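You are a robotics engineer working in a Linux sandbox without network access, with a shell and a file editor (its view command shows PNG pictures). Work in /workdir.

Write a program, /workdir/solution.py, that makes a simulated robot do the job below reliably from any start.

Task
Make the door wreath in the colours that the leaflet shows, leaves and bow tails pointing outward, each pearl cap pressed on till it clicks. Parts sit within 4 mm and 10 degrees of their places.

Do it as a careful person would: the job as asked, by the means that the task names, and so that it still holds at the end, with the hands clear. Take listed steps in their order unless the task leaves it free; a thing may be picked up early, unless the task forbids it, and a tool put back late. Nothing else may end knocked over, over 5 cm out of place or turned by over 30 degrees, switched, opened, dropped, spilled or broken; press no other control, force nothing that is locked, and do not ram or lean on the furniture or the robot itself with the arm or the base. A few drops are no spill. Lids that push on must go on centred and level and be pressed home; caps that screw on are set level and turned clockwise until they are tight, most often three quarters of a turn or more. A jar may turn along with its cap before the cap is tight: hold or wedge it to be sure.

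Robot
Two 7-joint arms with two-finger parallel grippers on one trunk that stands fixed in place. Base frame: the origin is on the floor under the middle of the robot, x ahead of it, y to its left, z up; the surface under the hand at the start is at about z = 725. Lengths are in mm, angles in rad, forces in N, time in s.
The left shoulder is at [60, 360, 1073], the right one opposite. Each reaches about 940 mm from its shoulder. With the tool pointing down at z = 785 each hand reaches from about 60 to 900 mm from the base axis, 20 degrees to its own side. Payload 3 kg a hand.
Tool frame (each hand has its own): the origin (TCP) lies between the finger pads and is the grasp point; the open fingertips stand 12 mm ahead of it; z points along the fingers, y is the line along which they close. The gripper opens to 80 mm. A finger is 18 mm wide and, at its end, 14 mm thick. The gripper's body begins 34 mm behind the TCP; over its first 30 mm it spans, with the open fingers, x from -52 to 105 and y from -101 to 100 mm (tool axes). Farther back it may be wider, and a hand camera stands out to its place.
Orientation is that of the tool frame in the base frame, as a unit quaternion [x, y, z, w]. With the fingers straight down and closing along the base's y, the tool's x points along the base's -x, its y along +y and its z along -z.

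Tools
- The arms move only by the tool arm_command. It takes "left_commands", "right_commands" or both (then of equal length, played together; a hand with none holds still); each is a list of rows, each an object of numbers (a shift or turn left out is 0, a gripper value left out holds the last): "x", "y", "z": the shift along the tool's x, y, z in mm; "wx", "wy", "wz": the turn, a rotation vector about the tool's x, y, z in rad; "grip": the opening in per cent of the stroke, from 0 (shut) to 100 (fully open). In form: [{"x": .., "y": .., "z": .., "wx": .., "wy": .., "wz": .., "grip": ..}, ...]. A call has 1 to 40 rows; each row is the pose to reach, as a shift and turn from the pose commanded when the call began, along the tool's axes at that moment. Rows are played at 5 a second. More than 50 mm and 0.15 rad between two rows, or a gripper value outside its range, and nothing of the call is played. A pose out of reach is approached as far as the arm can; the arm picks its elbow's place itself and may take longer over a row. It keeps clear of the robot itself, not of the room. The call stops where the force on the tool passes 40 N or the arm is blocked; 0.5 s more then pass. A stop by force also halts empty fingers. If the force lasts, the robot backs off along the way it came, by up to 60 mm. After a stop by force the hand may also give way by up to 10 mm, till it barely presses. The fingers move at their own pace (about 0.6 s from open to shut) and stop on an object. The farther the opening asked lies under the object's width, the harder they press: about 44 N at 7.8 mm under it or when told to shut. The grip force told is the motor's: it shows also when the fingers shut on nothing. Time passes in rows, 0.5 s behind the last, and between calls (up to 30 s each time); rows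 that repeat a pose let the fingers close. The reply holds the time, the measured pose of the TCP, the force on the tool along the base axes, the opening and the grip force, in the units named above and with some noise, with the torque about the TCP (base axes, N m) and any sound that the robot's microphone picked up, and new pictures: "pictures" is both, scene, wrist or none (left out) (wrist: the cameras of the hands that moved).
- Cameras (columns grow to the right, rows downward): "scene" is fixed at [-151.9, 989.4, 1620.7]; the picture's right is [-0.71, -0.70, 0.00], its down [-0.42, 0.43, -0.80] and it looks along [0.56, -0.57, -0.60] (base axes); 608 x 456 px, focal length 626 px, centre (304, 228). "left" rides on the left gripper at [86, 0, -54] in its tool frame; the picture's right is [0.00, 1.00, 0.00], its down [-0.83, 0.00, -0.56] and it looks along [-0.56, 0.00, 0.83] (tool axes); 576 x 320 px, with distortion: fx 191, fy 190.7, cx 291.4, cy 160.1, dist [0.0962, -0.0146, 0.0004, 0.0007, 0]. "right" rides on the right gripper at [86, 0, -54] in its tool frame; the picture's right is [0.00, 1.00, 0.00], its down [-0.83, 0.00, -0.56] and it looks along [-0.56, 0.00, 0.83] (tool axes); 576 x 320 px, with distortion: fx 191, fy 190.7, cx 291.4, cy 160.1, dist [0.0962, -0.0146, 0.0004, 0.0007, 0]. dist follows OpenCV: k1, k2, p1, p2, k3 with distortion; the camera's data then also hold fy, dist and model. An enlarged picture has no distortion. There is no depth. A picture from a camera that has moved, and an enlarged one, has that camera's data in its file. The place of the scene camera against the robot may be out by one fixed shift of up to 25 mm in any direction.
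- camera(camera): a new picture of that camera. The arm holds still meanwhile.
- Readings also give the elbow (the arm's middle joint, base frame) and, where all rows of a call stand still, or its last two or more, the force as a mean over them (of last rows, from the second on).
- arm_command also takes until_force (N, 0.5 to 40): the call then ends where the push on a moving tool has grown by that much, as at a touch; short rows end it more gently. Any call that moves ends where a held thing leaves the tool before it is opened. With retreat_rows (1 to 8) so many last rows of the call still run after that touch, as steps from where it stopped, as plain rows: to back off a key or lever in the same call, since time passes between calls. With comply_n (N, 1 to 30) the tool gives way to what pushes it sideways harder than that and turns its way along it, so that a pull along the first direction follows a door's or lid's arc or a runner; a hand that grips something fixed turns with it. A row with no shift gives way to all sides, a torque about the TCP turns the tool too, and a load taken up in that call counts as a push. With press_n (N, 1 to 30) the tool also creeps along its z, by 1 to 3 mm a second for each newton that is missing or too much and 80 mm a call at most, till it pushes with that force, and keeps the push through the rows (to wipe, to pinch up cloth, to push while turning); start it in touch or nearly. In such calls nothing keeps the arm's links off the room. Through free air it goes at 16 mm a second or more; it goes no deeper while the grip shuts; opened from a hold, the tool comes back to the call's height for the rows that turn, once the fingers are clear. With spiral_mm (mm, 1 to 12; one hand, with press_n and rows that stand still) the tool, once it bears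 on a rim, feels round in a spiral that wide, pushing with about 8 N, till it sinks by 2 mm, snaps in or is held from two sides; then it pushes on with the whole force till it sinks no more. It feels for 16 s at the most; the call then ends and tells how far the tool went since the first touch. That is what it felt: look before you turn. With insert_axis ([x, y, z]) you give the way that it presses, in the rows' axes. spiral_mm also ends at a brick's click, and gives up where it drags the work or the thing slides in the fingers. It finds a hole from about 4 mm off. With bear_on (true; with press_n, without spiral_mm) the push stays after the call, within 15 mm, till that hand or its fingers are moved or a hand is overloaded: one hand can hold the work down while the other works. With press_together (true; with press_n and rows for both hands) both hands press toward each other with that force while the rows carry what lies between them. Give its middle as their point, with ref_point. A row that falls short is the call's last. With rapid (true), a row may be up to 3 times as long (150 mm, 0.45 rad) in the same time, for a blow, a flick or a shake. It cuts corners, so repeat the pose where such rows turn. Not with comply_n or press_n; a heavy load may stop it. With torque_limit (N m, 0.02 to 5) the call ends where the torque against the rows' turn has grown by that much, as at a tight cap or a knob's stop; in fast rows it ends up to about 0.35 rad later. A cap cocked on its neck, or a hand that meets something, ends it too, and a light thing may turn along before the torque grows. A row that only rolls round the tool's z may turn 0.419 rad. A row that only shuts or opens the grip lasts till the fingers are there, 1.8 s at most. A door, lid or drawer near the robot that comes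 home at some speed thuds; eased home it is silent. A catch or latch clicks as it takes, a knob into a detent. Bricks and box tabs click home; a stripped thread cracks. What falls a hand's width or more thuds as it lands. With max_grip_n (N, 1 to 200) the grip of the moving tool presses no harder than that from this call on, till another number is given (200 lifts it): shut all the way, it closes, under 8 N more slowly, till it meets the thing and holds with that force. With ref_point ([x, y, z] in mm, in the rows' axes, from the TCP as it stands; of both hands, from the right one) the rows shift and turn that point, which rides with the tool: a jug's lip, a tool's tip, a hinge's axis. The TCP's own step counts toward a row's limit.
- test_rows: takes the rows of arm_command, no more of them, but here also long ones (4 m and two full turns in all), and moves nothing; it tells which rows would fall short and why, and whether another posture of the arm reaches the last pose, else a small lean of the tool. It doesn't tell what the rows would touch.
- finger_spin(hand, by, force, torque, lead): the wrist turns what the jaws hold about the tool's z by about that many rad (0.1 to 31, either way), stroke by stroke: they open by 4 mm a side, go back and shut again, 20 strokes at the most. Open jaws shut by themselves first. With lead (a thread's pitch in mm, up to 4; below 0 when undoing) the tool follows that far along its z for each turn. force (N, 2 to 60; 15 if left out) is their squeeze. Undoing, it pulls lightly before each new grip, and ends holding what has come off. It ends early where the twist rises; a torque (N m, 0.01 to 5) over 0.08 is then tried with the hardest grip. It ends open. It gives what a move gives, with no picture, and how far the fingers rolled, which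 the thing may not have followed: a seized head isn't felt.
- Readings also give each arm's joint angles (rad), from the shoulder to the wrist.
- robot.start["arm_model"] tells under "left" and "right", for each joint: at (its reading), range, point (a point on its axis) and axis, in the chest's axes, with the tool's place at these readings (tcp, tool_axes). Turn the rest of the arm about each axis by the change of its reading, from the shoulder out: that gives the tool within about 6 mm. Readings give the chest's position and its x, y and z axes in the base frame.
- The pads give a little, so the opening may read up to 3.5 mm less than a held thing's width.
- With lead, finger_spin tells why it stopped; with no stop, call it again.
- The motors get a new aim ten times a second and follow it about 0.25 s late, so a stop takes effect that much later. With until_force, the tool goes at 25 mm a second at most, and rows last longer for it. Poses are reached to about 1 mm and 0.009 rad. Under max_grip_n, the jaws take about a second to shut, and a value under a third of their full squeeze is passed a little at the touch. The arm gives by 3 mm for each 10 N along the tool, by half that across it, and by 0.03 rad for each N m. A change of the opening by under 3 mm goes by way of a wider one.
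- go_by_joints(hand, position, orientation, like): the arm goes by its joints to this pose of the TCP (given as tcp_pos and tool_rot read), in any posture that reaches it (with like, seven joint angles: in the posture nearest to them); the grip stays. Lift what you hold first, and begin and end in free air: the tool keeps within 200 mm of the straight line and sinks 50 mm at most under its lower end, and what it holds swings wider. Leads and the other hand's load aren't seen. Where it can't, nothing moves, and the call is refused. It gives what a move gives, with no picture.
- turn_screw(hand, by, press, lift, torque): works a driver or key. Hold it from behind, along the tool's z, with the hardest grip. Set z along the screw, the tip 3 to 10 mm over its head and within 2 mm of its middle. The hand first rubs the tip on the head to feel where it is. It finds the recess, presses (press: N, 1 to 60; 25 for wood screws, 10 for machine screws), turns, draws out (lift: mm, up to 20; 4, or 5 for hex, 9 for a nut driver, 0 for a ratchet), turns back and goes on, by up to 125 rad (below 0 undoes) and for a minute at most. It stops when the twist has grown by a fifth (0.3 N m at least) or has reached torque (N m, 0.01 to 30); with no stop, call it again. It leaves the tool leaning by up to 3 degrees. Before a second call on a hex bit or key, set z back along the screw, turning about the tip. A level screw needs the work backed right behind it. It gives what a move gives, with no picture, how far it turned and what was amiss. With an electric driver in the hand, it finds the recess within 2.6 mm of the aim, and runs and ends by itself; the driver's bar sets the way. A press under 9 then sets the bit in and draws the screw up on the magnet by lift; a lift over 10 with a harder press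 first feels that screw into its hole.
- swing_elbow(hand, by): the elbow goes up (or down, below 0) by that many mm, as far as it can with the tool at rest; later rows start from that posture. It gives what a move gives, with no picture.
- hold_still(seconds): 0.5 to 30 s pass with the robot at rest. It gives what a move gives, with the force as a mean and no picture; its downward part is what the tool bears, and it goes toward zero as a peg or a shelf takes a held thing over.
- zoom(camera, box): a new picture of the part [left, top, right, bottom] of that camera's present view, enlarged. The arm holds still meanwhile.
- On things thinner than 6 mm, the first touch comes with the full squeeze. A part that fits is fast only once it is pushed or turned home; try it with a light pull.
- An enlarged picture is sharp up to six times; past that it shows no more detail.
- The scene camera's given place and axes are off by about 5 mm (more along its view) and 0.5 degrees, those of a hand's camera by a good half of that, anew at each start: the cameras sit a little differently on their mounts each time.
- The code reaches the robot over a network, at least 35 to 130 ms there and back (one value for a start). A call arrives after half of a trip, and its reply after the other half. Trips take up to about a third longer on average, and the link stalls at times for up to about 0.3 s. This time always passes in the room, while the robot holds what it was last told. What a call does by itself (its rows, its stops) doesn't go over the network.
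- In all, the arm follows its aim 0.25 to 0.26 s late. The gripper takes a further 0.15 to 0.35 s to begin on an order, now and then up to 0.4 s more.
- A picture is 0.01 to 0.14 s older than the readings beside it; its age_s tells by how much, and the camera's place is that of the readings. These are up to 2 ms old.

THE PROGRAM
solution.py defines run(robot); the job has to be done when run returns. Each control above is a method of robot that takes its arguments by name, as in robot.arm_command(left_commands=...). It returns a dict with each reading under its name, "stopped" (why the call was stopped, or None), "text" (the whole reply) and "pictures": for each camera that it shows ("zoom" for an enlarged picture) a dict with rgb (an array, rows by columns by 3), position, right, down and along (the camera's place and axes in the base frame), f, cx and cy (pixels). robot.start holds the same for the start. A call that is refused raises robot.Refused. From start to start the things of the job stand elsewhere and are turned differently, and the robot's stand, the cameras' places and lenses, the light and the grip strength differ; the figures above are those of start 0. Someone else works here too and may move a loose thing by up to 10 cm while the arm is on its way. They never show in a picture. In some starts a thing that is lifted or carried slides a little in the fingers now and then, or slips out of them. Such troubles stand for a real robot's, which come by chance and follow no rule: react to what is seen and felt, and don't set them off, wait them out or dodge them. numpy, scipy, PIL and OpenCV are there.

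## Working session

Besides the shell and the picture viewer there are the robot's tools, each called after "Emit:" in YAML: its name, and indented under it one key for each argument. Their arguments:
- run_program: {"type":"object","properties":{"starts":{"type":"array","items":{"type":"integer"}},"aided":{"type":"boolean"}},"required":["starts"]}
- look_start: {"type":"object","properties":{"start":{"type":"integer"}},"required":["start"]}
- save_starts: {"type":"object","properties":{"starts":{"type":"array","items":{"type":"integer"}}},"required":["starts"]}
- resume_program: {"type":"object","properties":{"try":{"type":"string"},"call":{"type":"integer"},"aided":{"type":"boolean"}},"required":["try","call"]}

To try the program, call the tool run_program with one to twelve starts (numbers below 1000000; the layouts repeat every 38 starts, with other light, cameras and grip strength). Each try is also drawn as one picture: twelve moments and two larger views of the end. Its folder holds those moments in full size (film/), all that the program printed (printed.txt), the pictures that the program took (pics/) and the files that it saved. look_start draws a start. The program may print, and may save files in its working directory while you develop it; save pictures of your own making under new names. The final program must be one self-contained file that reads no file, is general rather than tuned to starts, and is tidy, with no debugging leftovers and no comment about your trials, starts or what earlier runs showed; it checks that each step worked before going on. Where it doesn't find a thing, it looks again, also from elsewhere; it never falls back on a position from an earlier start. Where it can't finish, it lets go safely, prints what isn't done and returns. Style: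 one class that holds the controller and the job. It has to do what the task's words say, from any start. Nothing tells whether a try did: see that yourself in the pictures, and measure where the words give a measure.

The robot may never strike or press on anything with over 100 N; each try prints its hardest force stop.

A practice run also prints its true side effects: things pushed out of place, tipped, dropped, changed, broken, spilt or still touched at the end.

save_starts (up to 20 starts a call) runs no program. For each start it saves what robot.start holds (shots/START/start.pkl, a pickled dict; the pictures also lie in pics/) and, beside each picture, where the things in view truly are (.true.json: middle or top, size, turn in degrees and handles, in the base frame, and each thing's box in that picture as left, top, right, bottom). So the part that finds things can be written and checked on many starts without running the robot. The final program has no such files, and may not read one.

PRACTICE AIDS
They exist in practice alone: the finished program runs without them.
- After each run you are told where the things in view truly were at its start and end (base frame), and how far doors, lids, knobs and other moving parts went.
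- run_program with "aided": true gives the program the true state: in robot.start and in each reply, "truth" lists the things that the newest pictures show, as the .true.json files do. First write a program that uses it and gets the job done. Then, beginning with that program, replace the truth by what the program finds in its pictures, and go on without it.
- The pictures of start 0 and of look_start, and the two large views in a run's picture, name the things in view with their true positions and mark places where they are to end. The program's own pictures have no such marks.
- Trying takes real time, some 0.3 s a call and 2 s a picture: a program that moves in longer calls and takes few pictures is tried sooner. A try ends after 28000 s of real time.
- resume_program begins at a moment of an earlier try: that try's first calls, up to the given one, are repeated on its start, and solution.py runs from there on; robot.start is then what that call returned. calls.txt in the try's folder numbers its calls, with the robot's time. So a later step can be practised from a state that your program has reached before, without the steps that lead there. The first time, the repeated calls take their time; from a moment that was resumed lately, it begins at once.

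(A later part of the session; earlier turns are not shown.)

```bash
cd /workdir && cat dev/src/e_job.py
```

```text
    # ---- taking stock ----

    def survey(self):
        """Takes pictures of the whole table, each time from slightly different places, and maps them."""
        aside = (0, 55, 25)[self.surveys % 3]
        self.surveys += 1
        self.overviews = []
        for hand, lanes in (("left", (560, 330, 100)), ("right", (-100, -310))):
            for lane, y in enumerate(lanes):
                for x in (380, 570, 755)[::(-1) ** lane]:
                    self.travel(hand, shift(x, y + aside, 950) @ DOWN)
                    self.overviews.append(self.wide_view(hand))
        if not self.white_balance:
            self.balance_colours()
        self.draw_layers()
        if self.leaflet is None or self.wall is None:
            self.find_backdrop()
        ring = self.find_ring()
        if ring is None or self.leaflet is None:
            raise RuntimeError("the ring or the leaflet wasn't found")
        if not self.ring_measured or np.abs(offset(self.ring, ring) / [8, 8, 8, 1, 1, 0.1]).max() > 1:
            self.ring, self.ring_measured = ring, False
        self.take_stock()
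        self.map_is_fresh = True

    def take_stock(self):
        """Lists the loose parts on the map and works out where the hands may go."""
        self.boards = self.board_heights()
        self.loose = []
        for colour in KINDS:
            found = self.loose_parts(colour)
            if colour == "white":
                found += [self.part_at(spot) for spot in self.free_places(colour)]
                found.sort(key=lambda part: 0.4 * len(self.setbacks_of(part)) - min(part.likeness, 1.3))
                found = found[:len(PEGS) - sum(spot.filled for spot in self.places if spot.colour == colour)]
            self.loose += found
        things = np.vstack([place(self.ring, lathe((120, 0)))] + [part.point for part in self.loose if part.likeness >= 1])
        corners = np.r_[np.argwhere(self.tabletop), np.transpose(self.cells(things))][:, ::-1].astype(np.int32)
        self.tabletop = cv2.fillConvexPoly(self.tabletop.astype(np.uint8), cv2.convexHull(corners), 1) > 0
        unknown = np.clip(ndimage.distance_transform_edt(~self.tabletop) * CELL - 110, 0, 110)
        self.surroundings = np.maximum(self.backdrop_heights(5), TABLE + unknown)
        self.update_heights()

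    def part_at(self, spot):
        """A part that may be lying at a place on the wreath, where the map wouldn't show it."""
        point = place(self.ring @ spot.seat, FORMS[spot.colour].middle[None])
        return loose_part(spot.colour, point[0], point, 0.3)

    def calibrate_cameras(self):
        """Finds the exact places of the hand cameras from pictures of the bare ring."""
        views = []
        for hand in sorted(HANDS, key=self.parked.get):
            taken = []
            centre = self.ring[:3, 3] + [0, 0, 20]
            for distance in (200, 300, 200, 300):
                taken.append(self.look(hand, centre, 115, [distance - 20, distance + 20], taken))
            fittings = [(self.ring @ fitting(step))[:3, 3] + [0, 0, 20] for step in SOCKETS]
            for point in sorted(fittings, key=lambda point: np.linalg.norm(point - self.shoulder(hand)))[:3]:
                taken.append(self.look(hand, point, 65, (125, 145), taken[4:]))
            views += taken
        if self.calibrate(views) < 0.5:
            self.map_is_fresh = False
            raise RuntimeError("the ring doesn't look as expected")
        self.calibrated = self.ring_measured = True
        self.draw_layers()
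        self.fit_leaflet()
        self.take_stock()

    def measure_ring(self):
        """Fits the ring's pose to new pictures."""
        centre = self.ring[:3, 3] + [0, 0, 20]
        views = [self.look("left", centre, 125, (220, 300))]
        views.append(self.look("left", centre, 125, (220, 300), views))
        self.follow_ring(views, 9)
        self.ring_measured = True

    def follow_ring(self, views, reach=4):
        """Corrects the ring's pose by its sockets and pegs in some pictures, or else by all that is on it."""
        fittings, seated = self.wreath_bodies()
        spread = [5, 5, 0, 0, 0, 2]
        fit = self.align(views, fittings, self.ring, spread, reach, moved(self.ring, seated))
        if fit.share < 0.5:
            fit = max(fit, self.align(views, fittings + seated, self.ring, spread, 10), key=lambda fit: fit.share)
        if fit.share < 0.4:
            self.map_is_fresh = self.ring_measured = False
            raise RuntimeError("the ring isn't where it was")
        self.ring = fit.pose

    def read_leaflet(self):
        """Lists the places to fill, in the leaflet's order and colours."""
        sheet = self.leaflet @ turn("y", LEAFLET.lean)
        views, order = [], None
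        while order is None:
            if len(views) == 3:
                raise RuntimeError("the leaflet's colours can't be made out")
            views.append(self.look("left", place(sheet, np.array([[0, 105, 55]]))[0], 60, (240, 320), views, sheet[:3, 0]))
            order = self.blossom_order(views[-1])
        wanted = [("green", step) for step in SOCKETS] + [(order[abs(step) // 2 - 1], step) for step in PEGS]
        wanted += [("white", step) for step in PEGS] + [("red", 0)]
        self.places = [Record(colour=colour, step=step, seat=fitting(step) @ shift(z=FORMS[colour].seat),
                              pose=None, filled=False, clicked=False) for colour, step in wanted]

    def handiest(self, point):
        """The hand for which a point is neither too far nor too near."""
        spans = {hand: np.linalg.norm((point - self.shoulder(hand))[:2]) for hand in HANDS}
        return min(HANDS, key=lambda hand: max(spans[hand], 1700 - 3 * spans[hand]) + 100 * self.parked[hand])

    def locate(self, part):
        """Measures a loose part's pose from two sides; tells whether it is there."""
        hand = self.handiest(part.point)
        views = [self.look(hand, part.point, part.form.radius + 16, (160, 220))]
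        for _ in range(2):
            views.append(self.look(hand, part.point, part.form.radius + 16, (160, 220), views))
            for other in views[:-1]:
                fit = self.fit_part([other, views[-1]], part.colour, part.point)
                if fit and fit.share > (0.7 if part.colour == "white" else 0.55):
                    self.set_pose(part, fit.pose)
                    part.views = [other, views[-1]]
                    return True
        return False

    def set_pose(self, part, pose):
        part.pose, part.cloud = pose, place(pose, part.form.points)
        part.point = place(pose, part.form.middle[None])[0]
        self.update_heights()

    def resting_pose(self, spot):
        return self.ring @ spot.seat @ turn("x", -FORMS[spot.colour].droop)

    def sits_at(self, spot, pose):
        """Whether a pose is that of a part which sits well in its place; for a pearl cap, the click tells the rest."""
        error = np.linalg.inv(self.resting_pose(spot)) @ pose
        aside, high, lean = np.hypot(*error[:2, 3]), error[2, 3], np.degrees(np.arccos(min(error[2, 2], 1)))
        if spot.colour == "white":
            return aside < 5 and -3 < high < 8 and lean < 35
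        pitch = 360 / FORMS[spot.colour].sides
        yaw = (np.degrees(np.arctan2(error[1, 0], error[0, 0])) + pitch / 2) % pitch - pitch / 2
        return aside < 3 and abs(high) < 2.8 and lean < 6 and abs(yaw) < 8

    # ---- handling parts ----

    def pick(self, part, plan):
        """Takes a part and lifts it."""
        hand = plan.hand
        self.set_opening(hand, plan.width + PLAY)
        self.travel(hand, part.pose @ plan.grasp @ shift(z=-STANDOFF), plan.pick_joints)
        view = self.close_view(hand, part.point, part.form.radius + 10)
        bodies, screens = self.bodies(part.colour), self.screens(part.point)
        turning = 0 if part.colour == "white" else 3
        pose = self.align(part.views + [view], bodies, part.pose, [2, 2, 2] + [turning] * 3, 2.5, screens).pose
        part.pose = None
        if self.align([view], bodies, pose, [1, 1, 1, 1, 1, 1], 2, screens).share < 0.4:
            raise RuntimeError("it isn't where it was")
        tool = pose @ plan.grasp
        if self.slide(hand, tool, until_force=5) > 2:
            self.withdraw(hand)
            raise RuntimeError("the fingers met something on the way in")
        miss = offset(self.tool(hand), tool)
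        stopped = all(self.set_opening(hand, 0, max_grip_n=part.form.force) for _ in range(2))
        width = self.opening(hand)
        if stopped or width < max(0.4 * plan.width, 3) or (plan.place and abs(width + 0.8 - plan.width) > 4):
            self.let_go(hand, plan.width)
            raise RuntimeError(f"the grip is {width:.0f} mm wide")
        self.held = Record(hand=hand, part=part, pose=shift(miss[0], 0, miss[2]) @ np.linalg.inv(plan.grasp),
                           width=width, origin=tool, origin_joints=self.joints(hand))
        self.loose = [other for other in self.loose if other is not part]
        self.update_heights()
        self.slide(hand, shift(z=STANDOFF) @ tool, step=8)

    def withdraw(self, hand):
        self.slide(hand, self.aims[hand] @ shift(z=-STANDOFF), step=8)

    def let_go(self, hand, width):
        """Opens the fingers and draws them back."""
        self.set_opening(hand, width + PLAY - 2)
        self.withdraw(hand)

    def lay_down(self):
        """Leaves the held part loose where it is."""
        held, self.held = self.held, None
        self.loose.append(held.part)
        self.set_pose(held.part, self.tool(held.hand) @ held.pose)
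        held.part.pose = None
        self.let_go(held.hand, held.width)

    def put_down(self, tool, joints):
        """Sets the held part on the table."""
        hand = self.held.hand
        self.travel(hand, shift(z=STANDOFF) @ tool, joints)
        if self.slide(hand, shift(z=7) @ tool, until_force=5) < 1:
            self.slide(hand, shift(z=-1) @ tool, step=1, until_force=3)
        self.lay_down()

    def measure_held(self):
        """Measures how the part sits in the fingers."""
        held, form = self.held, self.held.part.form
        view = self.close_view(held.hand, place(self.tool(held.hand) @ held.pose, form.middle[None])[0], form.radius + 8)
        view.hidden = self.cover(view)
        pearl = held.part.colour == "white"
        spread, screens = [3, 0.3, 3, 1, 0 if pearl else 6, 1], self.screens(view.tool[:3, 3])
        fit = self.align([view], self.held_bodies(), view.tool, spread, 6, screens)
        if fit.share < 0.75:
            starts = [shift(x, 0, z) for x, z in ((4, -2), (-4, 2), (2, 4), (-2, -4))]
            starts += [] if pearl else [turn("y", pitch) for pitch in (-20, 20)]
            fits = [self.align([view], self.held_bodies(), view.tool @ start, spread, 4, screens) for start in starts]
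            fit = max([fit] + fits, key=lambda fit: fit.share)
        if fit.share > (0.7 if pearl else 0.5):
            held.pose = np.linalg.inv(view.tool) @ fit.pose @ held.pose
        elif not pearl:
            raise RuntimeError("it can't be made out in the fingers")

    def insert(self, plan):
        """Takes the held part over its place, lines it up by sight, and lowers it by feel until it is home."""
        hand, form, spot = plan.hand, self.held.part.form, plan.place
        seat = np.linalg.inv(self.ring) @ plan.target
        self.travel(hand, shift(z=HOVER) @ plan.target @ plan.grasp, plan.joints)
        for _ in range(3):
            self.measure_held()
            self.follow_ring([self.close_view(hand, (self.ring @ seat)[:3, 3], 65)])
            home = self.ring @ seat @ np.linalg.inv(self.held.pose)
            if self.clearance(home, plan.width, self.map_heights()) < -5:
                raise RuntimeError("it has slid too far in the fingers")
            self.snapped = False
            if self.slide(hand, shift(z=form.entry + 4) @ home, until_force=4) < 1:
                self.slide(hand, shift(z=-1.5) @ home, step=1.2, until_force=4)
                for options in ({}, {"spiral_mm": 4}):
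                    if not self.is_home(spot, home):
                        self.push(hand, 14 if spot.colour == "white" else 8, **options)
            if self.snapped or (self.tool(hand) - home)[2, 3] < 2.5:
                spot.pose, spot.clicked = np.linalg.inv(self.ring) @ plan.target @ turn("x", -form.droop), self.snapped
                return self.lay_down()
            self.slide(hand, shift(z=HOVER) @ home)
        raise RuntimeError("it doesn't go in")

    def is_home(self, spot, tool):
        """Whether the held part has clicked, or else has got down to where the tool was to take it."""
        return self.snapped or (spot.colour != "white" and (self.tool(self.held.hand) - tool)[2, 3] < 1.5)

    def click_pearl(self, spot):
        """Presses a pearl cap that stands on its peg home with the shut fingertips."""
        yaw, lean = grid(range(0, 360, 30), (0, -15, 15)).T
        top = self.ring @ spot.seat @ shift(z=FORMS[spot.colour].corners[:, 2].max())
        hand, tool, joints = self.reach_for(top @ turn("ZY", yaw, lean) @ DOWN @ shift(z=-12))
        self.set_opening(hand, 0)
        self.travel(hand, shift(z=15) @ tool, joints)
        self.snapped = False
        self.slide(hand, shift(z=-1) @ tool, step=1.2, until_force=4)
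        self.push(hand, 20)
        spot.clicked = self.snapped or (self.tool(hand) - tool)[2, 3] < 1.5
        self.withdraw(hand)
        if not spot.clicked:
            raise RuntimeError("it doesn't click")

    def doubt_pearls(self):
        """Takes the pearl caps near the hands as no longer clicked home."""
        for spot in self.places:
            if min(np.linalg.norm((self.ring @ spot.seat - self.tool(hand))[:3, 3]) for hand in HANDS) < 70:
                spot.clicked = False

    def make_room(self, spot):
        """Draws the ring back by its hanger's side if the leaflet leaves the hand no room over a place."""
        options = FORMS[spot.colour].grasps
        upright = tilt(options.poses) < 11
        rooms = [self.working_room(self.ring @ shift(y=-back) @ spot.seat @ options.poses[upright],
                                   options.widths[upright], self.surroundings).max() for back in range(41)]
        if rooms[0] > 0 or max(rooms) <= 0:
            return
        back = np.argmax(np.minimum(rooms, 5))
        hand, tool, joints = self.reach_for(self.ring @ shift(0, -58, 17) @ turn("z", np.array([0, 180])) @ DOWN)
        way = -self.ring[:3, 1]
        self.set_opening(hand, 0)
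        self.travel(hand, shift(z=STANDOFF) @ tool, joints)
        self.ring_measured = False
        if self.slide(hand, tool, until_force=5) < 2:
            short = self.slide(hand, shift(*way * (back + 7)) @ tool, step=2, until_force=15)
            self.ring = shift(*way * max(back - short, 0)) @ self.ring
            self.slide(hand, shift(*way * -6) @ self.aims[hand])
        self.withdraw(hand)
        self.update_heights()
        self.measure_ring()

    def check_place(self, view, spot):
        """Ticks off a place if a picture shows its part sitting well there; otherwise it is left in doubt."""
        start, before, spot.pose = self.ring @ spot.pose, spot.pose, None
        spread = [2, 2, 2] + [0 if spot.colour == "white" else 4] * 3
        fit = self.align([view], self.bodies(spot.colour), start, spread, 5, self.screens(start[:3, 3]))
        spot.pose, spot.filled = before, False
        if (spot.clicked or spot.colour != "white") and fit.share > 0.5 and self.sits_at(spot, fit.pose):
            self.fill(spot, fit.pose)

    def fill(self, spot, pose):
        """Ticks off a place."""
        spot.filled, spot.pose = True, np.linalg.inv(self.ring) @ pose
        self.forget_parts_at(spot)

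    def forget_parts_at(self, spot):
        point = self.part_at(spot).point
        self.loose = [part for part in self.loose
                      if part.colour != spot.colour or np.linalg.norm((part.point - point)[:2]) > 25]
        self.update_heights()

    # ---- the job ----

    def free_places(self, colour):
        """The places of a colour that are still to be filled; a pearl goes only on top of a blossom."""
        bare = [spot.step for spot in self.places if not spot.filled and KINDS[spot.colour] == "blossom"]
        return [spot for spot in self.places
                if spot.colour == colour and not spot.filled and not (colour == "white" and spot.step in bare)]

    def get_ready(self):
        """Empties the hands and renews whatever isn't known any more."""
        if self.held:
            self.put_down(self.held.origin, self.held.origin_joints)
        if not self.map_is_fresh:
            self.survey()
        if not self.calibrated:
            self.calibrate_cameras()
        if not self.ring_measured:
            self.measure_ring()
        if not self.places:
            self.read_leaflet()

    def free_part(self, part, places):
        """For a part that is hemmed in: a plan once its neighbours are measured, or a neighbour to move away."""
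        near = [other for other in self.loose if 0 < np.linalg.norm(other.point - part.point) < 110]
        near.sort(key=lambda other: np.linalg.norm(other.point - part.point))
        near = [other for other in near if other.pose is not None or self.locate(other)]
        for candidate in [part] + near:
            plan = self.plan(candidate, places if candidate is part else [])
            if plan:
                return candidate, plan
        part.pose = None
        raise RuntimeError("no hand can take it")

    def next_part(self, colour, places):
        """The part to see to: one whose place is in doubt, else the loose one with the fewest setbacks."""
        for spot in places:
            if spot.pose is not None:
                self.forget_parts_at(spot)
                spot.pose = None
                self.loose.append(self.part_at(spot))
                return self.loose[-1]
        parts = [part for part in self.loose if part.colour == colour]
        if not parts:
            self.map_is_fresh = False
            raise RuntimeError("none is in sight")
        return min(parts, key=lambda part: (len(self.setbacks_of(part)), part.likeness < 0.9,
                                            np.linalg.norm(part.point - self.ring[:3, 3])))

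    def move_a_part(self, colour):
        """Takes one loose part of a colour to the wreath, or a step nearer to it."""
        places = self.free_places(colour)
        if colour == "red" and places[0].pose is None:
            self.make_room(places[0])
        part = self.next_part(colour, places)
        self.setbacks.append(Record(colour=colour, point=part.point, tool=np.zeros((4, 4))))
        if part.pose is None and not self.locate(part):
            self.map_is_fresh = False
            raise RuntimeError("it isn't where it was")
        spot = next((spot for spot in places if self.sits_at(spot, part.pose)), None)
        if spot is None:
            self.carry(part, places)
        elif colour == "white" and not spot.clicked:
            part.pose = None
            self.click_pearl(spot)
        else:
            self.fill(spot, part.pose)
        self.setbacks.pop()

    def carry(self, part, places):
        """Picks a part up, takes it to a place on the wreath or to a better spot, and looks whether it is home."""
        plan = self.plan(part, places)
        if plan is None:
            part, plan = self.free_part(part, places)
        self.setbacks[-1].tool = part.pose @ plan.grasp
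        self.pick(part, plan)
        if plan.place is None:
            self.put_down(plan.target @ plan.grasp, plan.joints)
        else:
            self.insert(plan)
            view = self.close_view(plan.hand, part.point, 60)
            self.follow_ring([view])
            self.check_place(view, plan.place)
            if not plan.place.filled:
                raise RuntimeError("it doesn't seem to be home")

    def inspect(self):
        """Looks the wreath over; a place that doesn't look right is to be seen to again."""
        for middle in (0, 3, 6, -6, -3):
            point = (self.ring @ fitting(middle))[:3, 3] + [0, 0, 25]
            view = self.look(self.handiest(point), point, 80, (160, 220), along=(0.4, 0, -0.9))
            self.follow_ring([view])
            for spot in self.places:
                if spot.filled and abs(spot.step - middle) <= 1 and KINDS[spot.colour] != "blossom":
                    self.check_place(view, spot)

    def clear_hands(self):
        """Sets down whatever is still held right where it is, and parks the arms."""
        if self.held:
            hand = self.held.hand
            self.slide(hand, shift(z=TABLE - self.tool(hand)[2, 3]) @ self.aims[hand], until_force=4)
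            self.lay_down()
        for hand in HANDS:
            self.park(hand)

    def attempt(self, name, *actions):
        """Runs some actions in turn; tells whether all went well."""
        try:
            for action in actions:
                action()
            return True
        except (RuntimeError, self.robot.Refused) as trouble:
            print(f"{name}: {trouble}")
            return False

    def make_wreath(self):
        """Fills the places colour by colour, then checks the whole wreath and puts right what is amiss."""
        ready = any(self.attempt("getting ready", self.get_ready) for _ in range(4))
        checked = False
        for _ in range(3 if ready else 0):
            for colour in dict.fromkeys(spot.colour for spot in self.places):
                for _ in range(3 * len(self.free_places(colour)) + 6):
                    if self.free_places(colour):
                        self.attempt(f"{colour} {KINDS[colour]}", self.get_ready, lambda: self.move_a_part(colour))
            checked = self.attempt("checking the wreath", self.get_ready, self.inspect)
            if checked and all(spot.filled for spot in self.places):
                break
        any(self.attempt("clearing the hands", self.clear_hands) for _ in range(2))
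        missing = [f"{spot.colour} {KINDS[spot.colour]}" for spot in self.places if not spot.filled]
        missing += [] if checked else ["the last check" if ready else "the whole wreath"]
        print("Not done: " + ", ".join(missing) if missing else "The wreath is done.")


def run(robot):
    WreathMaker(robot).make_wreath()
```

```bash
cd /workdir && cat dev/src/d_plan.py
```

```text
    # ---- planning ----

    def map_heights(self, without=None, boards_up_to=np.inf):
        """The height map of everything on the table but for one loose part."""
        heights = np.maximum(self.surroundings, np.minimum(self.boards, boards_up_to))
        heights[np.abs(np.linalg.norm(GROUND - self.ring[:3, 3], axis=-1) - 100) < 21] = TABLE + 14
        clouds = [place(self.ring, FITTINGS)] + [part.cloud for part in self.loose if part is not without]
        clouds += [place(self.ring @ spot.pose, FORMS[spot.colour].points)
                   for spot in self.places if spot.pose is not None]
        cloud = np.concatenate(clouds)
        np.maximum.at(heights, self.cells(cloud), cloud[:, 2])
        return ndimage.maximum_filter(heights, 3)

    def update_heights(self):
        """Renews the map by which the arms travel; it leaves room for a part that isn't known."""
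        self.heights = np.maximum(self.map_heights(), TABLE + 25)

    def working_room(self, tools, widths, heights):
        """The clearance of the gripper as it comes in along its z and shuts, or opens and leaves."""
        room = self.clearance(tools, widths, heights)
        for back in (0, 10, 25):
            room = np.minimum(room, self.clearance(tools @ shift(z=-back), widths + PLAY, heights))
        return room

    def postures(self, hand, tools, costs, most=700):
        """Of some tool poses, the cheapest that a hand reaches: their indices, joint angles and costs with strain."""
        wrists = np.linalg.norm(tools[:, :3, 3] - WRIST * tools[:, :3, 2] - self.shoulder(hand), axis=1)
        index = np.flatnonzero(wrists < 825)
        index = index[np.argsort(costs[index] + np.maximum(wrists[index] - 740, 0) / 40)[:most]]
        joints, strain = self.solve_arm(hand, tools[index])
        reached = np.isfinite(strain)
        return index[reached], joints[reached], (costs[index] + strain)[reached]

    def setbacks_of(self, part):
        """The failed attempts at a part of this colour at this spot."""
        return [setback for setback in self.setbacks
                if setback.colour == part.colour and np.linalg.norm((setback.point - part.point)[:2]) < 20]

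    def reach_for(self, tools):
        """The hand, tool pose and joint angles by which shut fingers best get to one of some poses."""
        tools = tools[self.clearance(tools @ shift(z=-10), 0, self.map_heights()) > 0]
        ways = [(cost, hand, tools[index], joints) for hand in HANDS
                for index, joints, cost in zip(*self.postures(hand, tools, tilt(tools) / 20))]
        if not ways:
            raise RuntimeError("no hand gets there")
        return min(ways, key=lambda way: way[0])[1:]

    def plan_picks(self, part, hand, options, heights):
        """The grasps by which a hand can take a part from where it lies.

        The boards are mapped only roughly, so a grasp that seems to touch them is merely a worse one.
        """
        index = np.flatnonzero((part.pose @ options.poses)[:, 2, 2] < -0.45)
        tools = part.pose @ options.poses[index]
        clear = self.working_room(tools, options.widths[index], self.map_heights(part, part.cloud[:, 2].min())) > 0
        index, tools = index[clear], tools[clear]
        room = self.working_room(tools, options.widths[index], heights)
        costs = options.costs[index] + (tilt(tools) / 45) ** 2 + np.exp(-room.clip(0) / 1.5) + np.sqrt(-room.clip(max=0)) * 2
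        for failed in (setback.tool for setback in self.setbacks_of(part)):
            costs += 4 * np.abs(tools[:, :3, 1] @ failed[:3, 1]) ** 8 * (tools[:, :3, 2] @ failed[:3, 2]).clip(0) ** 8
        chosen, joints, costs = self.postures(hand, tools, costs)
        joints, strain = self.solve_arm(hand, tools[chosen] @ shift(z=-STANDOFF), joints)
        reached = np.isfinite(strain)
        index = index[chosen[reached]]
        return Record(hand=hand, grasps=options.poses[index], widths=options.widths[index],
                      joints=joints[reached], costs=costs[reached])

    def rough_grasps(self, part, hand, spin):
        """Grasps that only serve to fetch a part: from the arm's side, across whatever comes between the pads.

        With a spin about the tool's z, one finger is lower than the other.
        """
        outward = part.point - self.shoulder(hand)
        swerve, lean, flip, back, lift = grid(range(-60, 61, 10), (10, 22, 30, 37, 45), (0, 180),
                                              range(-15, min(int(part.form.radius), 30), 5), (2, 6, 11)).T
        lift += np.sin(np.radians(lean)) * (9 + 16 * np.sin(np.radians(abs(spin))))
        heading = np.degrees(np.arctan2(outward[1], outward[0]))
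        tools = shift(*part.point[:2], part.cloud[:, 2].min()) @ turn("z", heading + swerve) @ shift(-back, 0, lift)
        tools = tools @ turn("y", -lean) @ DOWN @ turn("z", flip + spin) @ shift(z=-12)
        pinches = [self.pinch(chunk, part.cloud) for chunk in np.array_split(tools, 20)]
        contacts, counts = (np.concatenate(values) for values in zip(*pinches))
        middles, spans = contacts.mean(1), contacts[:, 1] - contacts[:, 0]
        skew = np.hypot(spans[:, 0], spans[:, 2]) / np.maximum(spans[:, 1], 1)
        at_edge = np.maximum(np.abs(contacts[..., [0, 2]] - [0, 3]) - 6, 0).sum((1, 2))
        costs = 2 + 8 * skew ** 2 + at_edge / 3 + np.abs(back) / 20
        good = (counts > 40) & (spans[:, 1] > 8) & (spans[:, 1] < 64) & (skew < 0.5) & (at_edge < 9)
        good &= contacts[..., 2].max(1) < 9.5
        poses = np.linalg.inv(part.pose) @ tools[good] @ shift(y=middles[good, 1])
        return Record(poses=poses, widths=spans[good, 1] + 2, costs=costs[good])

    @staticmethod
    def pinch(tools, cloud):
        """Where the two pads would meet a cloud of points, in the tool frame, and how many points lie between them."""
        seen = place(np.linalg.inv(tools), cloud)
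        between = (np.abs(seen[..., 0]) < 9.5) & (seen[..., 2] < 12)
        weights = np.stack([np.exp(side * seen[..., 1]) * between + 1e-40 for side in (-1, 1)], 1)
        return weights / weights.sum(2, keepdims=True) @ seen, between.sum(1)

    @staticmethod
    def levelled_grasps(part):
        """Those of a part's own grasps that would close at a slant, set level; they serve to roll it over."""
        options = part.form.grasps
        closing = (part.pose @ options.poses)[:, :3, 1]
        heading, slant = np.degrees([np.arctan2(closing[:, 1], closing[:, 0]), np.arcsin(closing[:, 2].clip(-1, 1))])
        pivots = shift(*(part.pose @ shift(z=options.height))[:3, 3]) @ turn("z", heading)
        tools = pivots @ turn("y", slant) @ np.linalg.inv(pivots) @ part.pose @ options.poses
        kept = (np.abs(slant) > 5) & (np.abs(slant) < 28)
        return Record(poses=np.linalg.inv(part.pose) @ tools[kept], widths=options.widths[kept] + 2,
                      costs=options.costs[kept] / 2 + 1)

    def best_plan(self, picks, index, targets, costs, heights, slack):
        """The cheapest of some pairs of a pick and a pose to take the part to, or None."""
        tools = targets @ picks.grasps[index]
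        kept = np.argsort(costs)[:4000]
        room = self.working_room(tools[kept], picks.widths[index[kept]], heights) + slack
        kept, room = kept[room > 0], room[room > 0]
        chosen, joints, costs = self.postures(picks.hand, tools[kept], costs[kept] + np.exp(-room / 1.5))
        if not len(chosen):
            return None
        costs += 0.05 * np.abs(joints - picks.joints[index[kept[chosen]]]).max(1)
        best = kept[chosen[costs.argmin()]]
        return Record(hand=picks.hand, grasp=picks.grasps[index[best]], width=picks.widths[index[best]],
                      pick_joints=picks.joints[index[best]], joints=joints[costs.argmin()], target=targets[best],
                      cost=costs.min(), place=None)

    def plan_seating(self, part, picks, places, heights):
        """The best way to take a part straight to one of some places on the wreath, or None."""
        turns = turn("z", np.arange(part.form.sides) * 360 / part.form.sides)
        seats = np.concatenate([self.ring @ spot.seat @ turns for spot in places])
        index, seat = grid(np.flatnonzero(tilt(picks.grasps) < 31), range(len(seats))).T.astype(int)
        costs = picks.costs[index] + (tilt(picks.grasps[index]) / 20) ** 2
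        plan = self.best_plan(picks, index, seats[seat], costs, heights, 1.2)
        if plan is not None:
            plan.place = min(places, key=lambda spot: np.linalg.norm((self.ring @ spot.seat - plan.target)[:3, 3]))
        return plan

    def free_spots(self, heights):
        """A few places on the bare table with room round them, handy for both arms."""
        room = ndimage.distance_transform_edt((heights < TABLE + 1) & self.tabletop) * CELL
        reach = np.max([np.linalg.norm((GROUND - self.shoulder(hand))[..., :2], axis=-1) for hand in HANDS], 0)
        costs = np.maximum(np.abs(reach - 570) - 20, 0) / 100 + np.maximum(75 - room, 0) / 12
        costs += np.maximum(450 - GROUND[..., 0], 0) / 60
        spots = []
        for _ in range(3):
            spots.append(GROUND[np.unravel_index(costs.argmin(), costs.shape)])
            costs[np.linalg.norm(GROUND - spots[-1], axis=-1) < 50] = np.inf
        return np.array(spots)

    def plan_relay(self, part, picks, heights):
        """The best way to put a part down on a free spot, as nearly the right way up as it will rest, or None.

        Letting it go in a pose that it won't keep is a last resort.
        """
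        index, lean, base = grid(range(len(picks.costs)), range(-130, 131, 5), (0, -1)).T.astype(int)
        rests = np.r_[part.form.rests, [shift(*-part.pose[:3, 3]) @ part.pose]]
        tools = rests[base] @ picks.grasps[index] @ turn("y", lean)
        index, tools = index[tools[:, 2, 2] < -0.35], tools[tools[:, 2, 2] < -0.35]
        lying = tools @ np.linalg.inv(picks.grasps)[index]
        apart, amiss = (np.degrees(np.arccos(np.clip(poses[:, 2, :3] @ rests[:, 2, :3].T, -1, 1)))
                        for poses in (lying, rests))
        worth = np.maximum(amiss[0] - 25, 0) / 6 + np.r_[np.zeros(len(rests) - 1), 1 + 3 * part.moves]
        costs = np.minimum((worth + (apart / 4) ** 2).min(1), 8 + apart[:, 0] / 6)
        costs += picks.costs[index] + (tilt(tools) / 45) ** 2
        kept = np.argsort(costs)[:4000]
        index, tools, lying, costs = index[kept], tools[kept], lying[kept], costs[kept]
        lowest = place(lying, part.form.corners)[..., 2].min(1)
        gap = np.maximum(1 + lowest - self.clearance(tools, 40, np.zeros(heights.shape)), 0)
        lying = shift(z=TABLE + gap - lowest) @ lying
        costs += gap / 3 + (place(lying, part.form.middle[None])[:, 0, 2] - TABLE) / 4
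        kept = np.flatnonzero(gap < 6)
        kept = kept[np.argsort(costs[kept])[:30]]
        if not len(kept):
            return None
        spots = self.free_spots(heights)
        option, spot, yaw = grid(kept, range(len(spots)), range(0, 360, 30)).T.astype(int)
        targets = turn("z", yaw) @ lying[option]
        targets = shift(*(spots[spot] - place(targets, part.form.middle[None])[:, 0])[:, :2].T) @ targets
        return self.best_plan(picks, index[option], targets, costs[option] + 0.2 * spot, heights, 0.0)

    def plan(self, part, places):
        """How to move a part: straight to the wreath if that can be done, else to a better spot."""
        heights = self.map_heights(part)
        picks = [self.plan_picks(part, hand, part.form.grasps, heights) for hand in HANDS]
        plans = [self.plan_seating(part, options, places, heights) for options in picks if places and len(options.costs)]
        if not any(plan and plan.cost < 5 + 3 * part.moves for plan in plans):
            picks += [self.plan_picks(part, hand, self.levelled_grasps(part), heights) for hand in HANDS]
            for spins in ([0], [-20, 20], [-40, 40]):
                picks += [self.plan_picks(part, hand, self.rough_grasps(part, hand, spin), heights)
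                          for hand in HANDS for spin in spins]
                plans += [self.plan_relay(part, options, heights) for options in picks if len(options.costs)]
                picks = []
                if any(plans):
                    break
        return min(filter(None, plans), key=lambda plan: plan.cost, default=None)
```

```bash
cd /workdir && cat dev/src/c_vision.py
```

```text
    # ---- finding outlines ----

    def score(self, view, colour):
        """How much each pixel looks like a colour; the step at the outline of such a thing is about 1."""
        if colour not in view.scores:
            rgb = cv2.GaussianBlur(view.rgb.astype(np.float32), (0, 0), 0.6) * self.white_balance[view.hand] + 3
            if colour not in HUES:
                view.scores[colour] = np.log(rgb.min(-1) + 10) / np.float32(0.45)
            else:
                hue, saturation, _ = cv2.split(cv2.cvtColor(rgb.astype(np.float32), cv2.COLOR_RGB2HSV))
                low, high, least = HUES[colour]
                inside = (high - low) / 2 - np.abs((hue - (low + high) / 2 + 180) % 360 - 180)
                view.scores[colour] = np.clip(0.5 + np.minimum(inside / 4, (saturation - least) / 0.16), 0, 1)
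        return view.scores[colour].astype(np.float32)

    @staticmethod
    def sample(image, pixels):
        flat = np.asarray(pixels, np.float32).reshape(-1, pixels.shape[-2], 2)
        values = cv2.remap(image, flat, None, cv2.INTER_LINEAR, borderMode=cv2.BORDER_REPLICATE)
        return values.reshape(pixels.shape[:-1] + image.shape[2:])

    def cover(self, view, held=()):
        """The pixels hidden by the fingers and by some bodies in the tool frame."""
        hidden = np.zeros(view.rgb.shape[:2], np.uint8)
        for piece in finger_pieces(view.opening) + [piece for piece, _ in held]:
            pixels = self.project(view, place(view.tool, piece))[0]
            cv2.fillConvexPoly(hidden, cv2.convexHull(np.clip(pixels, -2e4, 2e4).astype(np.int32)), 1)
        return cv2.dilate(hidden, np.ones((9, 9), np.uint8)) > 0

    def outline(self, view, bodies, screens):
        """Points on the outline of coloured convex pieces that shows among some others: place, normal and colour."""
        hulls = []
        for index, (piece, colour) in enumerate([*bodies, *screens]):
            pixels, seen = self.project(view, piece)
            if seen[:, 2].min() > 15 and (pixels.max(0) > 0).all() and (pixels.min(0) < view.rgb.shape[1::-1]).all():
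                order = cv2.convexHull(pixels.astype(np.float32), returnPoints=False)[:, 0]
                hulls.append((np.linalg.norm(seen.mean(0)), piece[order], pixels[order], LOOKS.index(colour) + 1, index))
        labels = np.zeros(view.rgb.shape[:2], np.uint8)
        rows = [np.zeros((0, 8))]
        for _, corners, pixels, label, index in sorted(hulls, key=lambda hull: -hull[0]):
            cv2.fillConvexPoly(labels, np.rint(pixels * 8).astype(np.int32), label, shift=3)
            if index >= len(bodies):
                continue
            corners = np.c_[corners, pixels]
            sides = np.roll(corners, -1, 0) - corners
            lengths = np.linalg.norm(sides[:, 3:], axis=1) + 1e-9
            along = np.arange(0, lengths.sum(), 4.0)
            side = np.searchsorted(np.cumsum(lengths), along)
            share = 1 - (np.cumsum(lengths)[side] - along) / lengths[side]
            normals = sides[side][:, [4, 3]] * [1, -1] / lengths[side, None]
            rows.append(np.c_[corners[side] + share[:, None] * sides[side], normals, np.full(len(side), label)])
        rows = np.concatenate(rows)
        rows = rows[((rows[:, 3:5] > 5) & (rows[:, 3:5] < np.array(labels.shape[::-1]) - 6)).all(1)]
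        inner, outer = (tuple(np.rint(rows[:, 3:5] + k * rows[:, 5:7]).astype(int).T[::-1]) for k in (-1.5, 2.5))
        rows = rows[(labels[inner] == rows[:, 7]) & (labels[outer] != rows[:, 7]) & ~view.hidden[outer]]
        return rows[:, :3], rows[:, 5:7], rows[:, 7].astype(int) - 1

    def edges(self, view, bodies, reach, screens=()):
        """Looks across a predicted outline for the real one: the gaps in mm, and the directions they lie in."""
        points, normals, labels = self.outline(view, bodies, screens)
        if not len(points):
            return Record(points=points, ways=points, gaps=np.zeros(0), found=np.zeros(0, bool))
        pixels, seen = self.project(view, points)
        ways = np.c_[normals, -(normals * seen[:, :2]).sum(1) / seen[:, 2]] * view.focus[0] / seen[:, 2:]
        scale = np.linalg.norm(ways, axis=1)
        span = int(max(3, reach * np.median(scale)))
        window = int(np.clip(0.6 * np.median(scale), 2, 5))
        probes = pixels[:, None] + np.arange(-span - window, span + window + 1)[:, None] * normals[:, None]
        profiles = np.zeros(probes.shape[:2])
        for label in set(labels):
            profiles[labels == label] = self.sample(self.score(view, LOOKS[label]), probes[labels == label])
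        kernel = np.linspace(1, 0.4, window)
        steps = ndimage.correlate1d(profiles, np.r_[kernel[::-1], 0, -kernel] / kernel.sum())[:, window:-window]
        steps = np.maximum(steps, -steps * np.take([REVERSAL.get(look, 0) for look in LOOKS], labels)[:, None])
        steps[self.sample(view.hidden.astype(np.float32), probes[:, window:-window]) > 0] = 0
        worth = np.tanh(steps) * (1 - 0.3 * np.abs(np.linspace(-1, 1, 2 * span + 1)))
        best = np.clip(worth.argmax(1), 1, 2 * span - 1)
        before, peak, after = (steps[np.arange(len(best)), best + k] for k in (-1, 0, 1))
        nudge = np.clip(0.5 * (after - before) / np.maximum(2 * peak - before - after, 1e-6), -1, 1)
        return Record(points=points, ways=ways / scale[:, None] @ self.camera_pose(view)[:3, :3].T,
                      gaps=(best - span + nudge) / scale, found=peak > 0.25)

    @staticmethod
    def leverage(edges, pose):
        """How the gaps close per shift and turn about the axes of a pose."""
        ways = edges.ways @ pose[:3, :3]
        return np.c_[ways, np.cross(place(np.linalg.inv(pose), edges.points), ways)]

    @staticmethod
    def robust_step(rows, gaps, scale, spread, prior):
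        """The step that closes most of the gaps, held to a prior step with some spread."""
        step = np.zeros(len(spread))
        for _ in range(4):
            weights = 1 / (1 + ((gaps - rows @ step) / scale) ** 2) / (3 * scale) ** 2
            step = np.linalg.solve(rows.T * weights @ rows + np.diag(spread ** -2.0),
                                   rows.T * weights @ gaps + prior / spread ** 2)
        return step

    def align(self, views, bodies, pose, spread, reach=5.0, screens=()):
        """Fits the pose of coloured pieces to pictures, with a spread for each axis of shift and turn.

        It also gives the share of the outline that matches, and how many more points match than don't.
        """
        start, spread = pose, np.r_[spread[:3], np.radians(spread[3:])] + 1e-4
        for reach in np.r_[np.geomspace(reach, 1.5, 5), 1.5, 1.5]:
            edges = [self.edges(view, moved(pose, bodies), reach, screens) for view in views]
            rows = np.concatenate([self.leverage(e, pose)[e.found] for e in edges])
            gaps = np.concatenate([e.gaps[e.found] for e in edges])
            pose = pose @ twist(self.robust_step(rows, gaps, reach / 4, spread, offset(pose, start)))
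        matches = [e.found & (np.abs(e.gaps) < 0.7) for e in edges]
        shares = [match.sum() / max(len(match), 25) for match in matches]
        return Record(pose=pose, share=(min(shares) + np.mean(shares)) / 2, support=(2 * np.hstack(matches) - 1).sum())

    @staticmethod
    def bodies(colour, pose=np.eye(4)):
        return moved(pose, [(piece, colour) for piece in FORMS[colour].pieces] + FORMS[colour].marks)

    def held_bodies(self):
        return self.bodies(self.held.part.colour, self.held.pose)

    def silhouette(self, view, colour, point):
        """The patch of a colour nearest to a point: the distance field round it and its reach in all directions."""
        patch = cv2.morphologyEx((self.score(view, colour) > 0.5).astype(np.uint8), cv2.MORPH_CLOSE, np.ones((5, 5)))
        labels = ndimage.label(patch)[0]
        solid = np.argwhere(cv2.erode(patch, np.ones((9, 9))))
        if not len(solid):
            return None
        nearest = solid[np.linalg.norm(solid[:, ::-1] - self.project(view, point[None])[0], axis=1).argmin()]
        patch = ndimage.binary_fill_holes(labels == labels[tuple(nearest)])
        away = cv2.GaussianBlur(ndimage.distance_transform_edt(~(patch | view.hidden)).astype(np.float32), (0, 0), 1.5)
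        pixels = np.argwhere(patch)[:, ::-1]
        ways = lathe((1, 0), sides=24)[:, :2]
        return Record(field=np.dstack([away, np.gradient(away, axis=1), np.gradient(away, axis=0)]), ways=ways,
                      reach=(pixels @ ways.T).max(0))

    def rough_poses(self, views, colour, point):
        """The few poses, out of all the ways a part can lie, in which it best fills its patches in the pictures."""
        form = FORMS[colour]
        corners, solid = form.corners - form.middle, form.solid
        poses = np.concatenate([shift(*point) @ turn("ZXY", np.arange(0, 360, 25), *lean) for lean in LEANS])
        patches = [self.silhouette(view, colour, point) for view in views]
        if None in patches:
            return []
        for iteration in range(14):
            rows, gaps = [], []
            arms = corners @ poses[:, :3, :3].transpose(0, 2, 1)
            for view, patch in zip(views, patches):
                pixels, seen = self.project(view, arms + poses[:, None, :3, 3])
                values = self.sample(patch.field, pixels) * solid[:, None]
                reach = pixels @ patch.ways.T
                short = np.maximum(patch.reach - reach.max(1), 0)
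                ways = np.concatenate([-values[..., 1:], patch.ways * (short[..., None] > 0)], 1)
                ways = ways @ self.camera_pose(view)[:3, :2].T
                levers = np.concatenate([arms, np.take_along_axis(arms, reach.argmax(1)[..., None], 1)], 1)
                rows.append(np.concatenate([ways, np.cross(levers, ways) / 20 * (iteration > 1)], 2))
                gaps.append(np.c_[values[..., 0], short] * seen[..., 2].mean(1, keepdims=True) / view.focus[0])
            rows, gaps = np.concatenate(rows, 1), np.concatenate(gaps, 1)
            weighted = rows.transpose(0, 2, 1) / (1 + (gaps[:, None] / 5) ** 2)
            step = np.linalg.solve(weighted @ rows + np.eye(6), weighted @ gaps[..., None])[..., 0]
            poses[:, :3, :3] = Rotation.from_rotvec(step[:, 3:] / 20).as_matrix() @ poses[:, :3, :3]
            poses[:, :3, 3] += step[:, :3]
        lowest = place(poses, corners)[..., 2].min(1)
        misfit = np.log1p(gaps).mean(1) + 0.02 * np.maximum(np.abs(lowest - TABLE - 8) - 12, 0)
        best = []
        for pose in poses[np.argsort(misfit)[:80]] @ shift(*-form.middle):
            if len(best) < 4 and all(form.tree.query(place(np.linalg.inv(other) @ pose, form.corners))[0].max() > 4
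                                     for other in best):
                best.append(pose)
        return best

    def fit_part(self, views, colour, point):
        """The best fit of a loose part near a point, or None."""
        if colour == "white":
            return self.fit_pearl(views, point)
        fits = [self.align(views, self.bodies(colour), pose, [20, 20, 20, 30, 30, 30], 5, self.screens(point))
                for pose in self.rough_poses(views, colour, point)]
        return max(fits, key=lambda fit: fit.share, default=None)

    def fit_pearl(self, views, point):
        """The best fit of a pearl cap near a point, or None; one that has rolled over shows its flat face and hole."""
        centred = shift(*-FORMS["white"].middle)
        bodies = self.bodies("white", centred)
        fits = [self.align(views, bodies, shift(*(point + step)), [20, 20, 20, 0, 0, 0], 9)
                for step in lathe((0, 0), (9, 0), sides=4)[3:]]
        upright = max(fits, key=lambda fit: fit.share)
        fits = [self.align(views, bodies, upright.pose @ turn("ZX", yaw, lean), [3, 3, 3, 20, 20, 0], 3)
                for lean, step in ((25, 120), (80, 40), (115, 40), (150, 72), (180, 360)) for yaw in range(0, 360, step)]
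        fit = max(fits, key=lambda fit: fit.support)
        if fit.support < upright.support + 25:
            fit = upright
        fit.pose = fit.pose @ turn("z", np.degrees(np.arctan2(fit.pose[2, 1], fit.pose[2, 0]))) @ centred
        inside = self.project(views[0], place(fit.pose, FORMS["white"].points))[0]
        tints = [self.sample(self.score(views[0], colour), inside) for colour in KINDS if colour != "white"]
        return fit if np.max(tints, 0).mean() < 0.3 else None

    def screens(self, point):
        """What there is of the wreath round a point."""
        bodies = moved(self.ring, sum(self.wreath_bodies(), []))
        return [body for body in bodies if np.linalg.norm(body[0].mean(0) - point) < 110]

    def calibrate(self, views):
        """Fits the ring's pose and both cameras' places on their hands to pictures of the bare ring."""
        spread = np.r_[20, 20, 0.02, 1e-4, 1e-4, 0.1, np.tile([3, 3, 3, 0.01, 0.01, 0.01], 2)]
        start = self.ring
        for reach in (9, 7, 5, 4, 3, 2, 1.5, 1.5, 1.5):
            rows, gaps, shares = [], [], []
            for view in views:
                edges = self.edges(view, moved(self.ring, BARE_RING), reach)
                camera = -self.leverage(edges, self.camera_pose(view))
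                rows.append(np.hstack([self.leverage(edges, self.ring)]
                                      + [camera * (hand == view.hand) for hand in HANDS])[edges.found])
                gaps.append(edges.gaps[edges.found])
                shares.append((np.abs(gaps[-1]) < 0.7).sum() / max(len(edges.gaps), 25))
            prior = np.r_[offset(self.ring, start), -np.concatenate([self.mount_errors[hand] for hand in HANDS])]
            step = self.robust_step(np.concatenate(rows), np.concatenate(gaps), reach / 4, spread, prior)
            self.ring = self.ring @ twist(step[:6])
            for hand, change in zip(HANDS, step[6:].reshape(2, 6)):
                self.mount_errors[hand] = self.mount_errors[hand] + change
        return float(np.median(shares))

    # ---- the map of the table ----

    def balance_colours(self):
        """Takes the grey of the table as each camera's white."""
        for hand in HANDS:
            pixels = [view.rgb[:200, 100:-100].reshape(-1, 3) for view in self.overviews if view.hand == hand]
            pixels = np.concatenate(pixels).astype(float)
            grey = np.median(pixels[np.ptp(pixels, axis=1) < 0.25 * pixels.max(1)], 0)
            self.white_balance[hand] = (grey.mean() / grey).astype(np.float32)
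        for view in self.overviews:
            view.scores.clear()

    def draw_layers(self):
        """Maps of the table from above, each cell from the nearest picture: colours, spots and brightness slopes."""
        nearest = np.full(GROUND.shape[:2], np.inf)
        around = np.rint(lathe((18 / CELL, 0), sides=12)[:, :2]).astype(int)
        self.layers = {}
        for view in self.overviews:
            pixels, seen = self.project(view, GROUND + [0, 0, BOARD])
            layers = {colour: self.sample(self.score(view, colour), pixels) for colour in HUES}
            light = self.sample(self.score(view, "white"), pixels)
            coloured = np.max([layers[colour] for colour in HUES], 0)
            disc = cv2.getStructuringElement(cv2.MORPH_ELLIPSE, (19, 19))
            layers["white"] = cv2.morphologyEx(light, cv2.MORPH_TOPHAT, disc) * (1 - coloured)
            layers["dark"] = cv2.morphologyEx(light, cv2.MORPH_BLACKHAT, disc[::2, ::2]) * layers["wood"]
            layers["spot"] = light - np.sort([np.roll(light, step, (0, 1)) for step in around], 0)[-3]
            layers["rise_x"], layers["rise_y"] = np.gradient(cv2.GaussianBlur(light, (0, 0), 1.0))
            shown = (seen[..., 2] > 0) & (np.abs(pixels[..., 0] - 288) < 280) & (np.abs(pixels[..., 1] - 105) < 100)
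            shown &= self.sample(view.hidden.astype(np.float32), pixels) == 0
            distance = np.where(shown, np.linalg.norm(seen, axis=-1), np.inf)
            better = distance < nearest
            nearest[better] = distance[better]
            for name, layer in layers.items():
                self.layers.setdefault(name, np.zeros_like(layer))[better] = layer[better]

    def find_ring(self):
        """The ring's pose from the map: a wooden band round a hole, turned so that the sockets' colours match."""
        radius = np.hypot(*np.mgrid[-62:63, -62:63]) * CELL
        band, hole = (radius > 82) & (radius < 118), radius < 74
        wood = np.max([self.layers[colour] for colour in HUES], 0)
        match = cv2.filter2D(wood, -1, (band / band.sum() - hole / hole.sum()).astype(np.float32))
        row, column = np.unravel_index(match.argmax(), match.shape)
        if match.max() < 0.5:
            return None
        poses = shift(MAP_X[row], MAP_Y[column], TABLE) @ turn("z", np.arange(360))
        spots = self.cells(place(poses, np.array([fitting(step)[:3, 3] for step in (0,) + SOCKETS])))
        red, green = (cv2.GaussianBlur(self.layers[colour], (0, 0), 3)[spots] for colour in ("red", "green"))
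        return poses[(3 * red[:, 0] + green[:, 1:].sum(1)).argmax()]

    def find_line(self, rise, length, centres, yaws):
        """The pose (x across, y along) of the straight line on which the brightness rises most."""
        rise = cv2.GaussianBlur(np.clip(rise, -0.25, 0.25), (0, 0), 1.0)
        line = grid([0], np.linspace(-length / 2, length / 2, 60), [0])
        fits = []
        for yaw in yaws:
            strength = rise[self.cells(centres[:, None] + place(turn("z", yaw), line))].mean(1)
            fits.append((strength.max(), shift(*centres[strength.argmax()]) @ turn("z", yaw)))
        strength, pose = max(fits, key=lambda fit: fit[0])
        return pose if strength > 0.06 else None

    def find_backdrop(self):
        """Finds the foot of the leaflet and the wall at the table's right end."""
        self.leaflet = self.find_line(self.layers["rise_x"], LEAFLET.width,
                                      grid(np.arange(700, 1020, 2), np.arange(-150, 300, 6), [TABLE]), range(-16, 17))
        self.wall = self.find_line(-self.layers["rise_y"], 400, grid([500], np.arange(-740, -420, 2), [TABLE]),
                                   range(-105, -74))
        if self.leaflet is not None:
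            self.fit_leaflet()

    def fit_leaflet(self):
        """Refines the leaflet's pose by the outline of its lower part."""
        views = [view for view in self.overviews if view.tool[0, 3] > 500]
        lean = turn("y", LEAFLET.lean)
        sheet = [(place(lean, block(0.2, LEAFLET.width, 0, 120)), "white")]
        rest = [(place(self.leaflet @ lean, block(0.2, LEAFLET.width + 30, 100, 160)), "white")]
        self.leaflet = self.align(views, sheet, self.leaflet, [8, 8, 0, 0, 0, 2], 12, rest).pose

    def loose_parts(self, colour):
        """The things of a colour that lie on the map away from the wreath and the leaflet."""
        layer = self.layers[colour]
        if colour == "white":
            mask, least, most, height = layer > 0.8, 100, 800, 19
        else:
            mask, least, most, height = cv2.morphologyEx(layer, cv2.MORPH_CLOSE, np.ones((3, 3))) > 0.5, 260, 9000, 32
        labels, _ = ndimage.label(mask & self.open_ground(colour))
        parts = []
        for index, box in enumerate(ndimage.find_objects(labels), 1):
            patch = labels[box] == index
            if least <= patch.sum() * CELL ** 2 <= most and max(patch.shape) * CELL < 160:
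                cloud = GROUND[box][patch]
                likeness = np.clip(len(cloud) * CELL ** 2 / (1200 if KINDS[colour] == "blossom" else 400), 0.6, 1)
                if colour == "white":
                    narrow, wide = np.linalg.eigvalsh(np.cov(cloud[:, :2].T))
                    likeness = np.percentile(self.layers["spot"][box][patch], 75)
                    likeness *= (narrow / wide) ** 0.3 * min(len(cloud) * CELL ** 2 / 200, 1)
                reach = min(np.linalg.norm((cloud.mean(0) - self.shoulder(hand))[:2]) for hand in HANDS)
                if likeness > 0.5 and reach < 940:
                    top = cloud + [0, 0, height + self.boards[box][patch].max() - TABLE]
                    parts.append(loose_part(colour, cloud.mean(0) + [0, 0, 12], top, likeness))
        return parts

    def open_ground(self, colour):
        """The cells in which a patch of this colour is neither part of the wreath nor a picture on the leaflet."""
        own = np.zeros(GROUND.shape[:2], np.uint8)
        for piece, piece_colour in sum(self.wreath_bodies(), [(HANGER, "red"), (HANGER, "white")]):
            if piece_colour == colour:
                corners = np.transpose(self.cells(place(self.ring, piece))[::-1]).astype(np.int32)
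                cv2.fillConvexPoly(own, cv2.convexHull(corners), 1)
        own = ndimage.binary_dilation(own, iterations=6)
        return ~own & (self.backdrop_heights(0) < TABLE + 1)

    def wreath_bodies(self):
        """The fittings that show, and the parts that sit on the wreath, in the ring's frame."""
        done = [spot for spot in self.places if spot.pose is not None]
        covered = [(KINDS[spot.colour], spot.step) for spot in done if spot.step in PEGS]
        fittings = [holder(kind, step) for kind in STEPS for step in STEPS[kind] if (kind, step) not in covered]
        return fittings, [body for spot in done for body in self.bodies(spot.colour, spot.pose)]

    def backdrop_heights(self, margin):
        """The height map of the leaflet and the walls; where they haven't been found, of where they could be."""
        heights = np.full(GROUND.shape[:2], TABLE)
        if self.leaflet is None:
            heights[GROUND[..., 0] > 820] = 2000
        else:
            behind, aside, _ = place(np.linalg.inv(self.leaflet), GROUND).transpose(2, 0, 1)
            slope = np.clip((behind + margin) / np.tan(np.radians(LEAFLET.lean)), 0, LEAFLET.length)
            heights += slope * (np.abs(aside) < LEAFLET.width / 2 + 2 + margin)
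            heights[behind > LEAFLET.depth] = 2000
        heights[place(np.linalg.inv(self.wall_pose()), GROUND)[..., 0] > -margin] = 2000
        return heights

    def board_heights(self):
        """The height map of the wooden boards and the sockets on them."""
        wood = (self.layers["wood"] > 0.5) & (self.layers["yellow"] < 0.3)
        wood &= np.linalg.norm(GROUND - self.ring[:3, 3], axis=-1) > 126
        wood = cv2.morphologyEx(wood.astype(np.uint8), cv2.MORPH_OPEN, np.ones((7, 7)))
        boards = np.zeros(wood.shape, np.uint8)
        for contour in cv2.findContours(wood, cv2.RETR_EXTERNAL, cv2.CHAIN_APPROX_SIMPLE)[0]:
            if cv2.contourArea(contour) * CELL ** 2 > 15000:
                cv2.fillConvexPoly(boards, np.rint(cv2.boxPoints(cv2.minAreaRect(contour))).astype(np.int32), 1)
        parts = np.max([self.layers[colour] for colour in KINDS if colour != "white"], 0)
        holes = (cv2.blur(self.layers["dark"], (3, 3)) > 0.8) & (cv2.blur(parts, (7, 7)) < 0.15)
        holes &= ndimage.binary_erosion(boards, iterations=8) & (ndimage.maximum_filter(self.layers["white"], 13) < 1.3)
        return TABLE + BOARD * boards + 10.0 * ndimage.binary_dilation(holes, np.ones((3, 3)), iterations=3)

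    def blossom_order(self, view):
        """The blossoms' colours from the bow to the hanger in the leaflet's picture of the finished wreath, or None."""
        aside, up = np.meshgrid(np.arange(35.0, 175.0, 0.5), np.arange(14.0, 98.0, 0.5))
        panel = place(self.leaflet @ turn("y", LEAFLET.lean), np.dstack([0 * up, aside, up]))
        rgb = self.sample(view.rgb, self.project(view, panel)[0]).astype(np.float32)
        hue, saturation, value = cv2.split(cv2.cvtColor(rgb / np.median(rgb, (0, 1)), cv2.COLOR_RGB2HSV))
        levels = {}
        for colour in ("pink", "yellow", "purple"):
            apart = (hue - np.mean(HUES[colour][:2]) + 180) % 360 - 180
            likeness = (saturation * value * np.exp(-(apart / 20) ** 2)).ravel()
            best = np.argsort(likeness)[-120:]
            if np.median(likeness[best]) < 0.06:
                return None
            levels[colour] = np.median(up.ravel()[best])
        order = sorted(levels, key=levels.get)
        return order if np.diff([levels[colour] for colour in order]).min() > 8 else None
```

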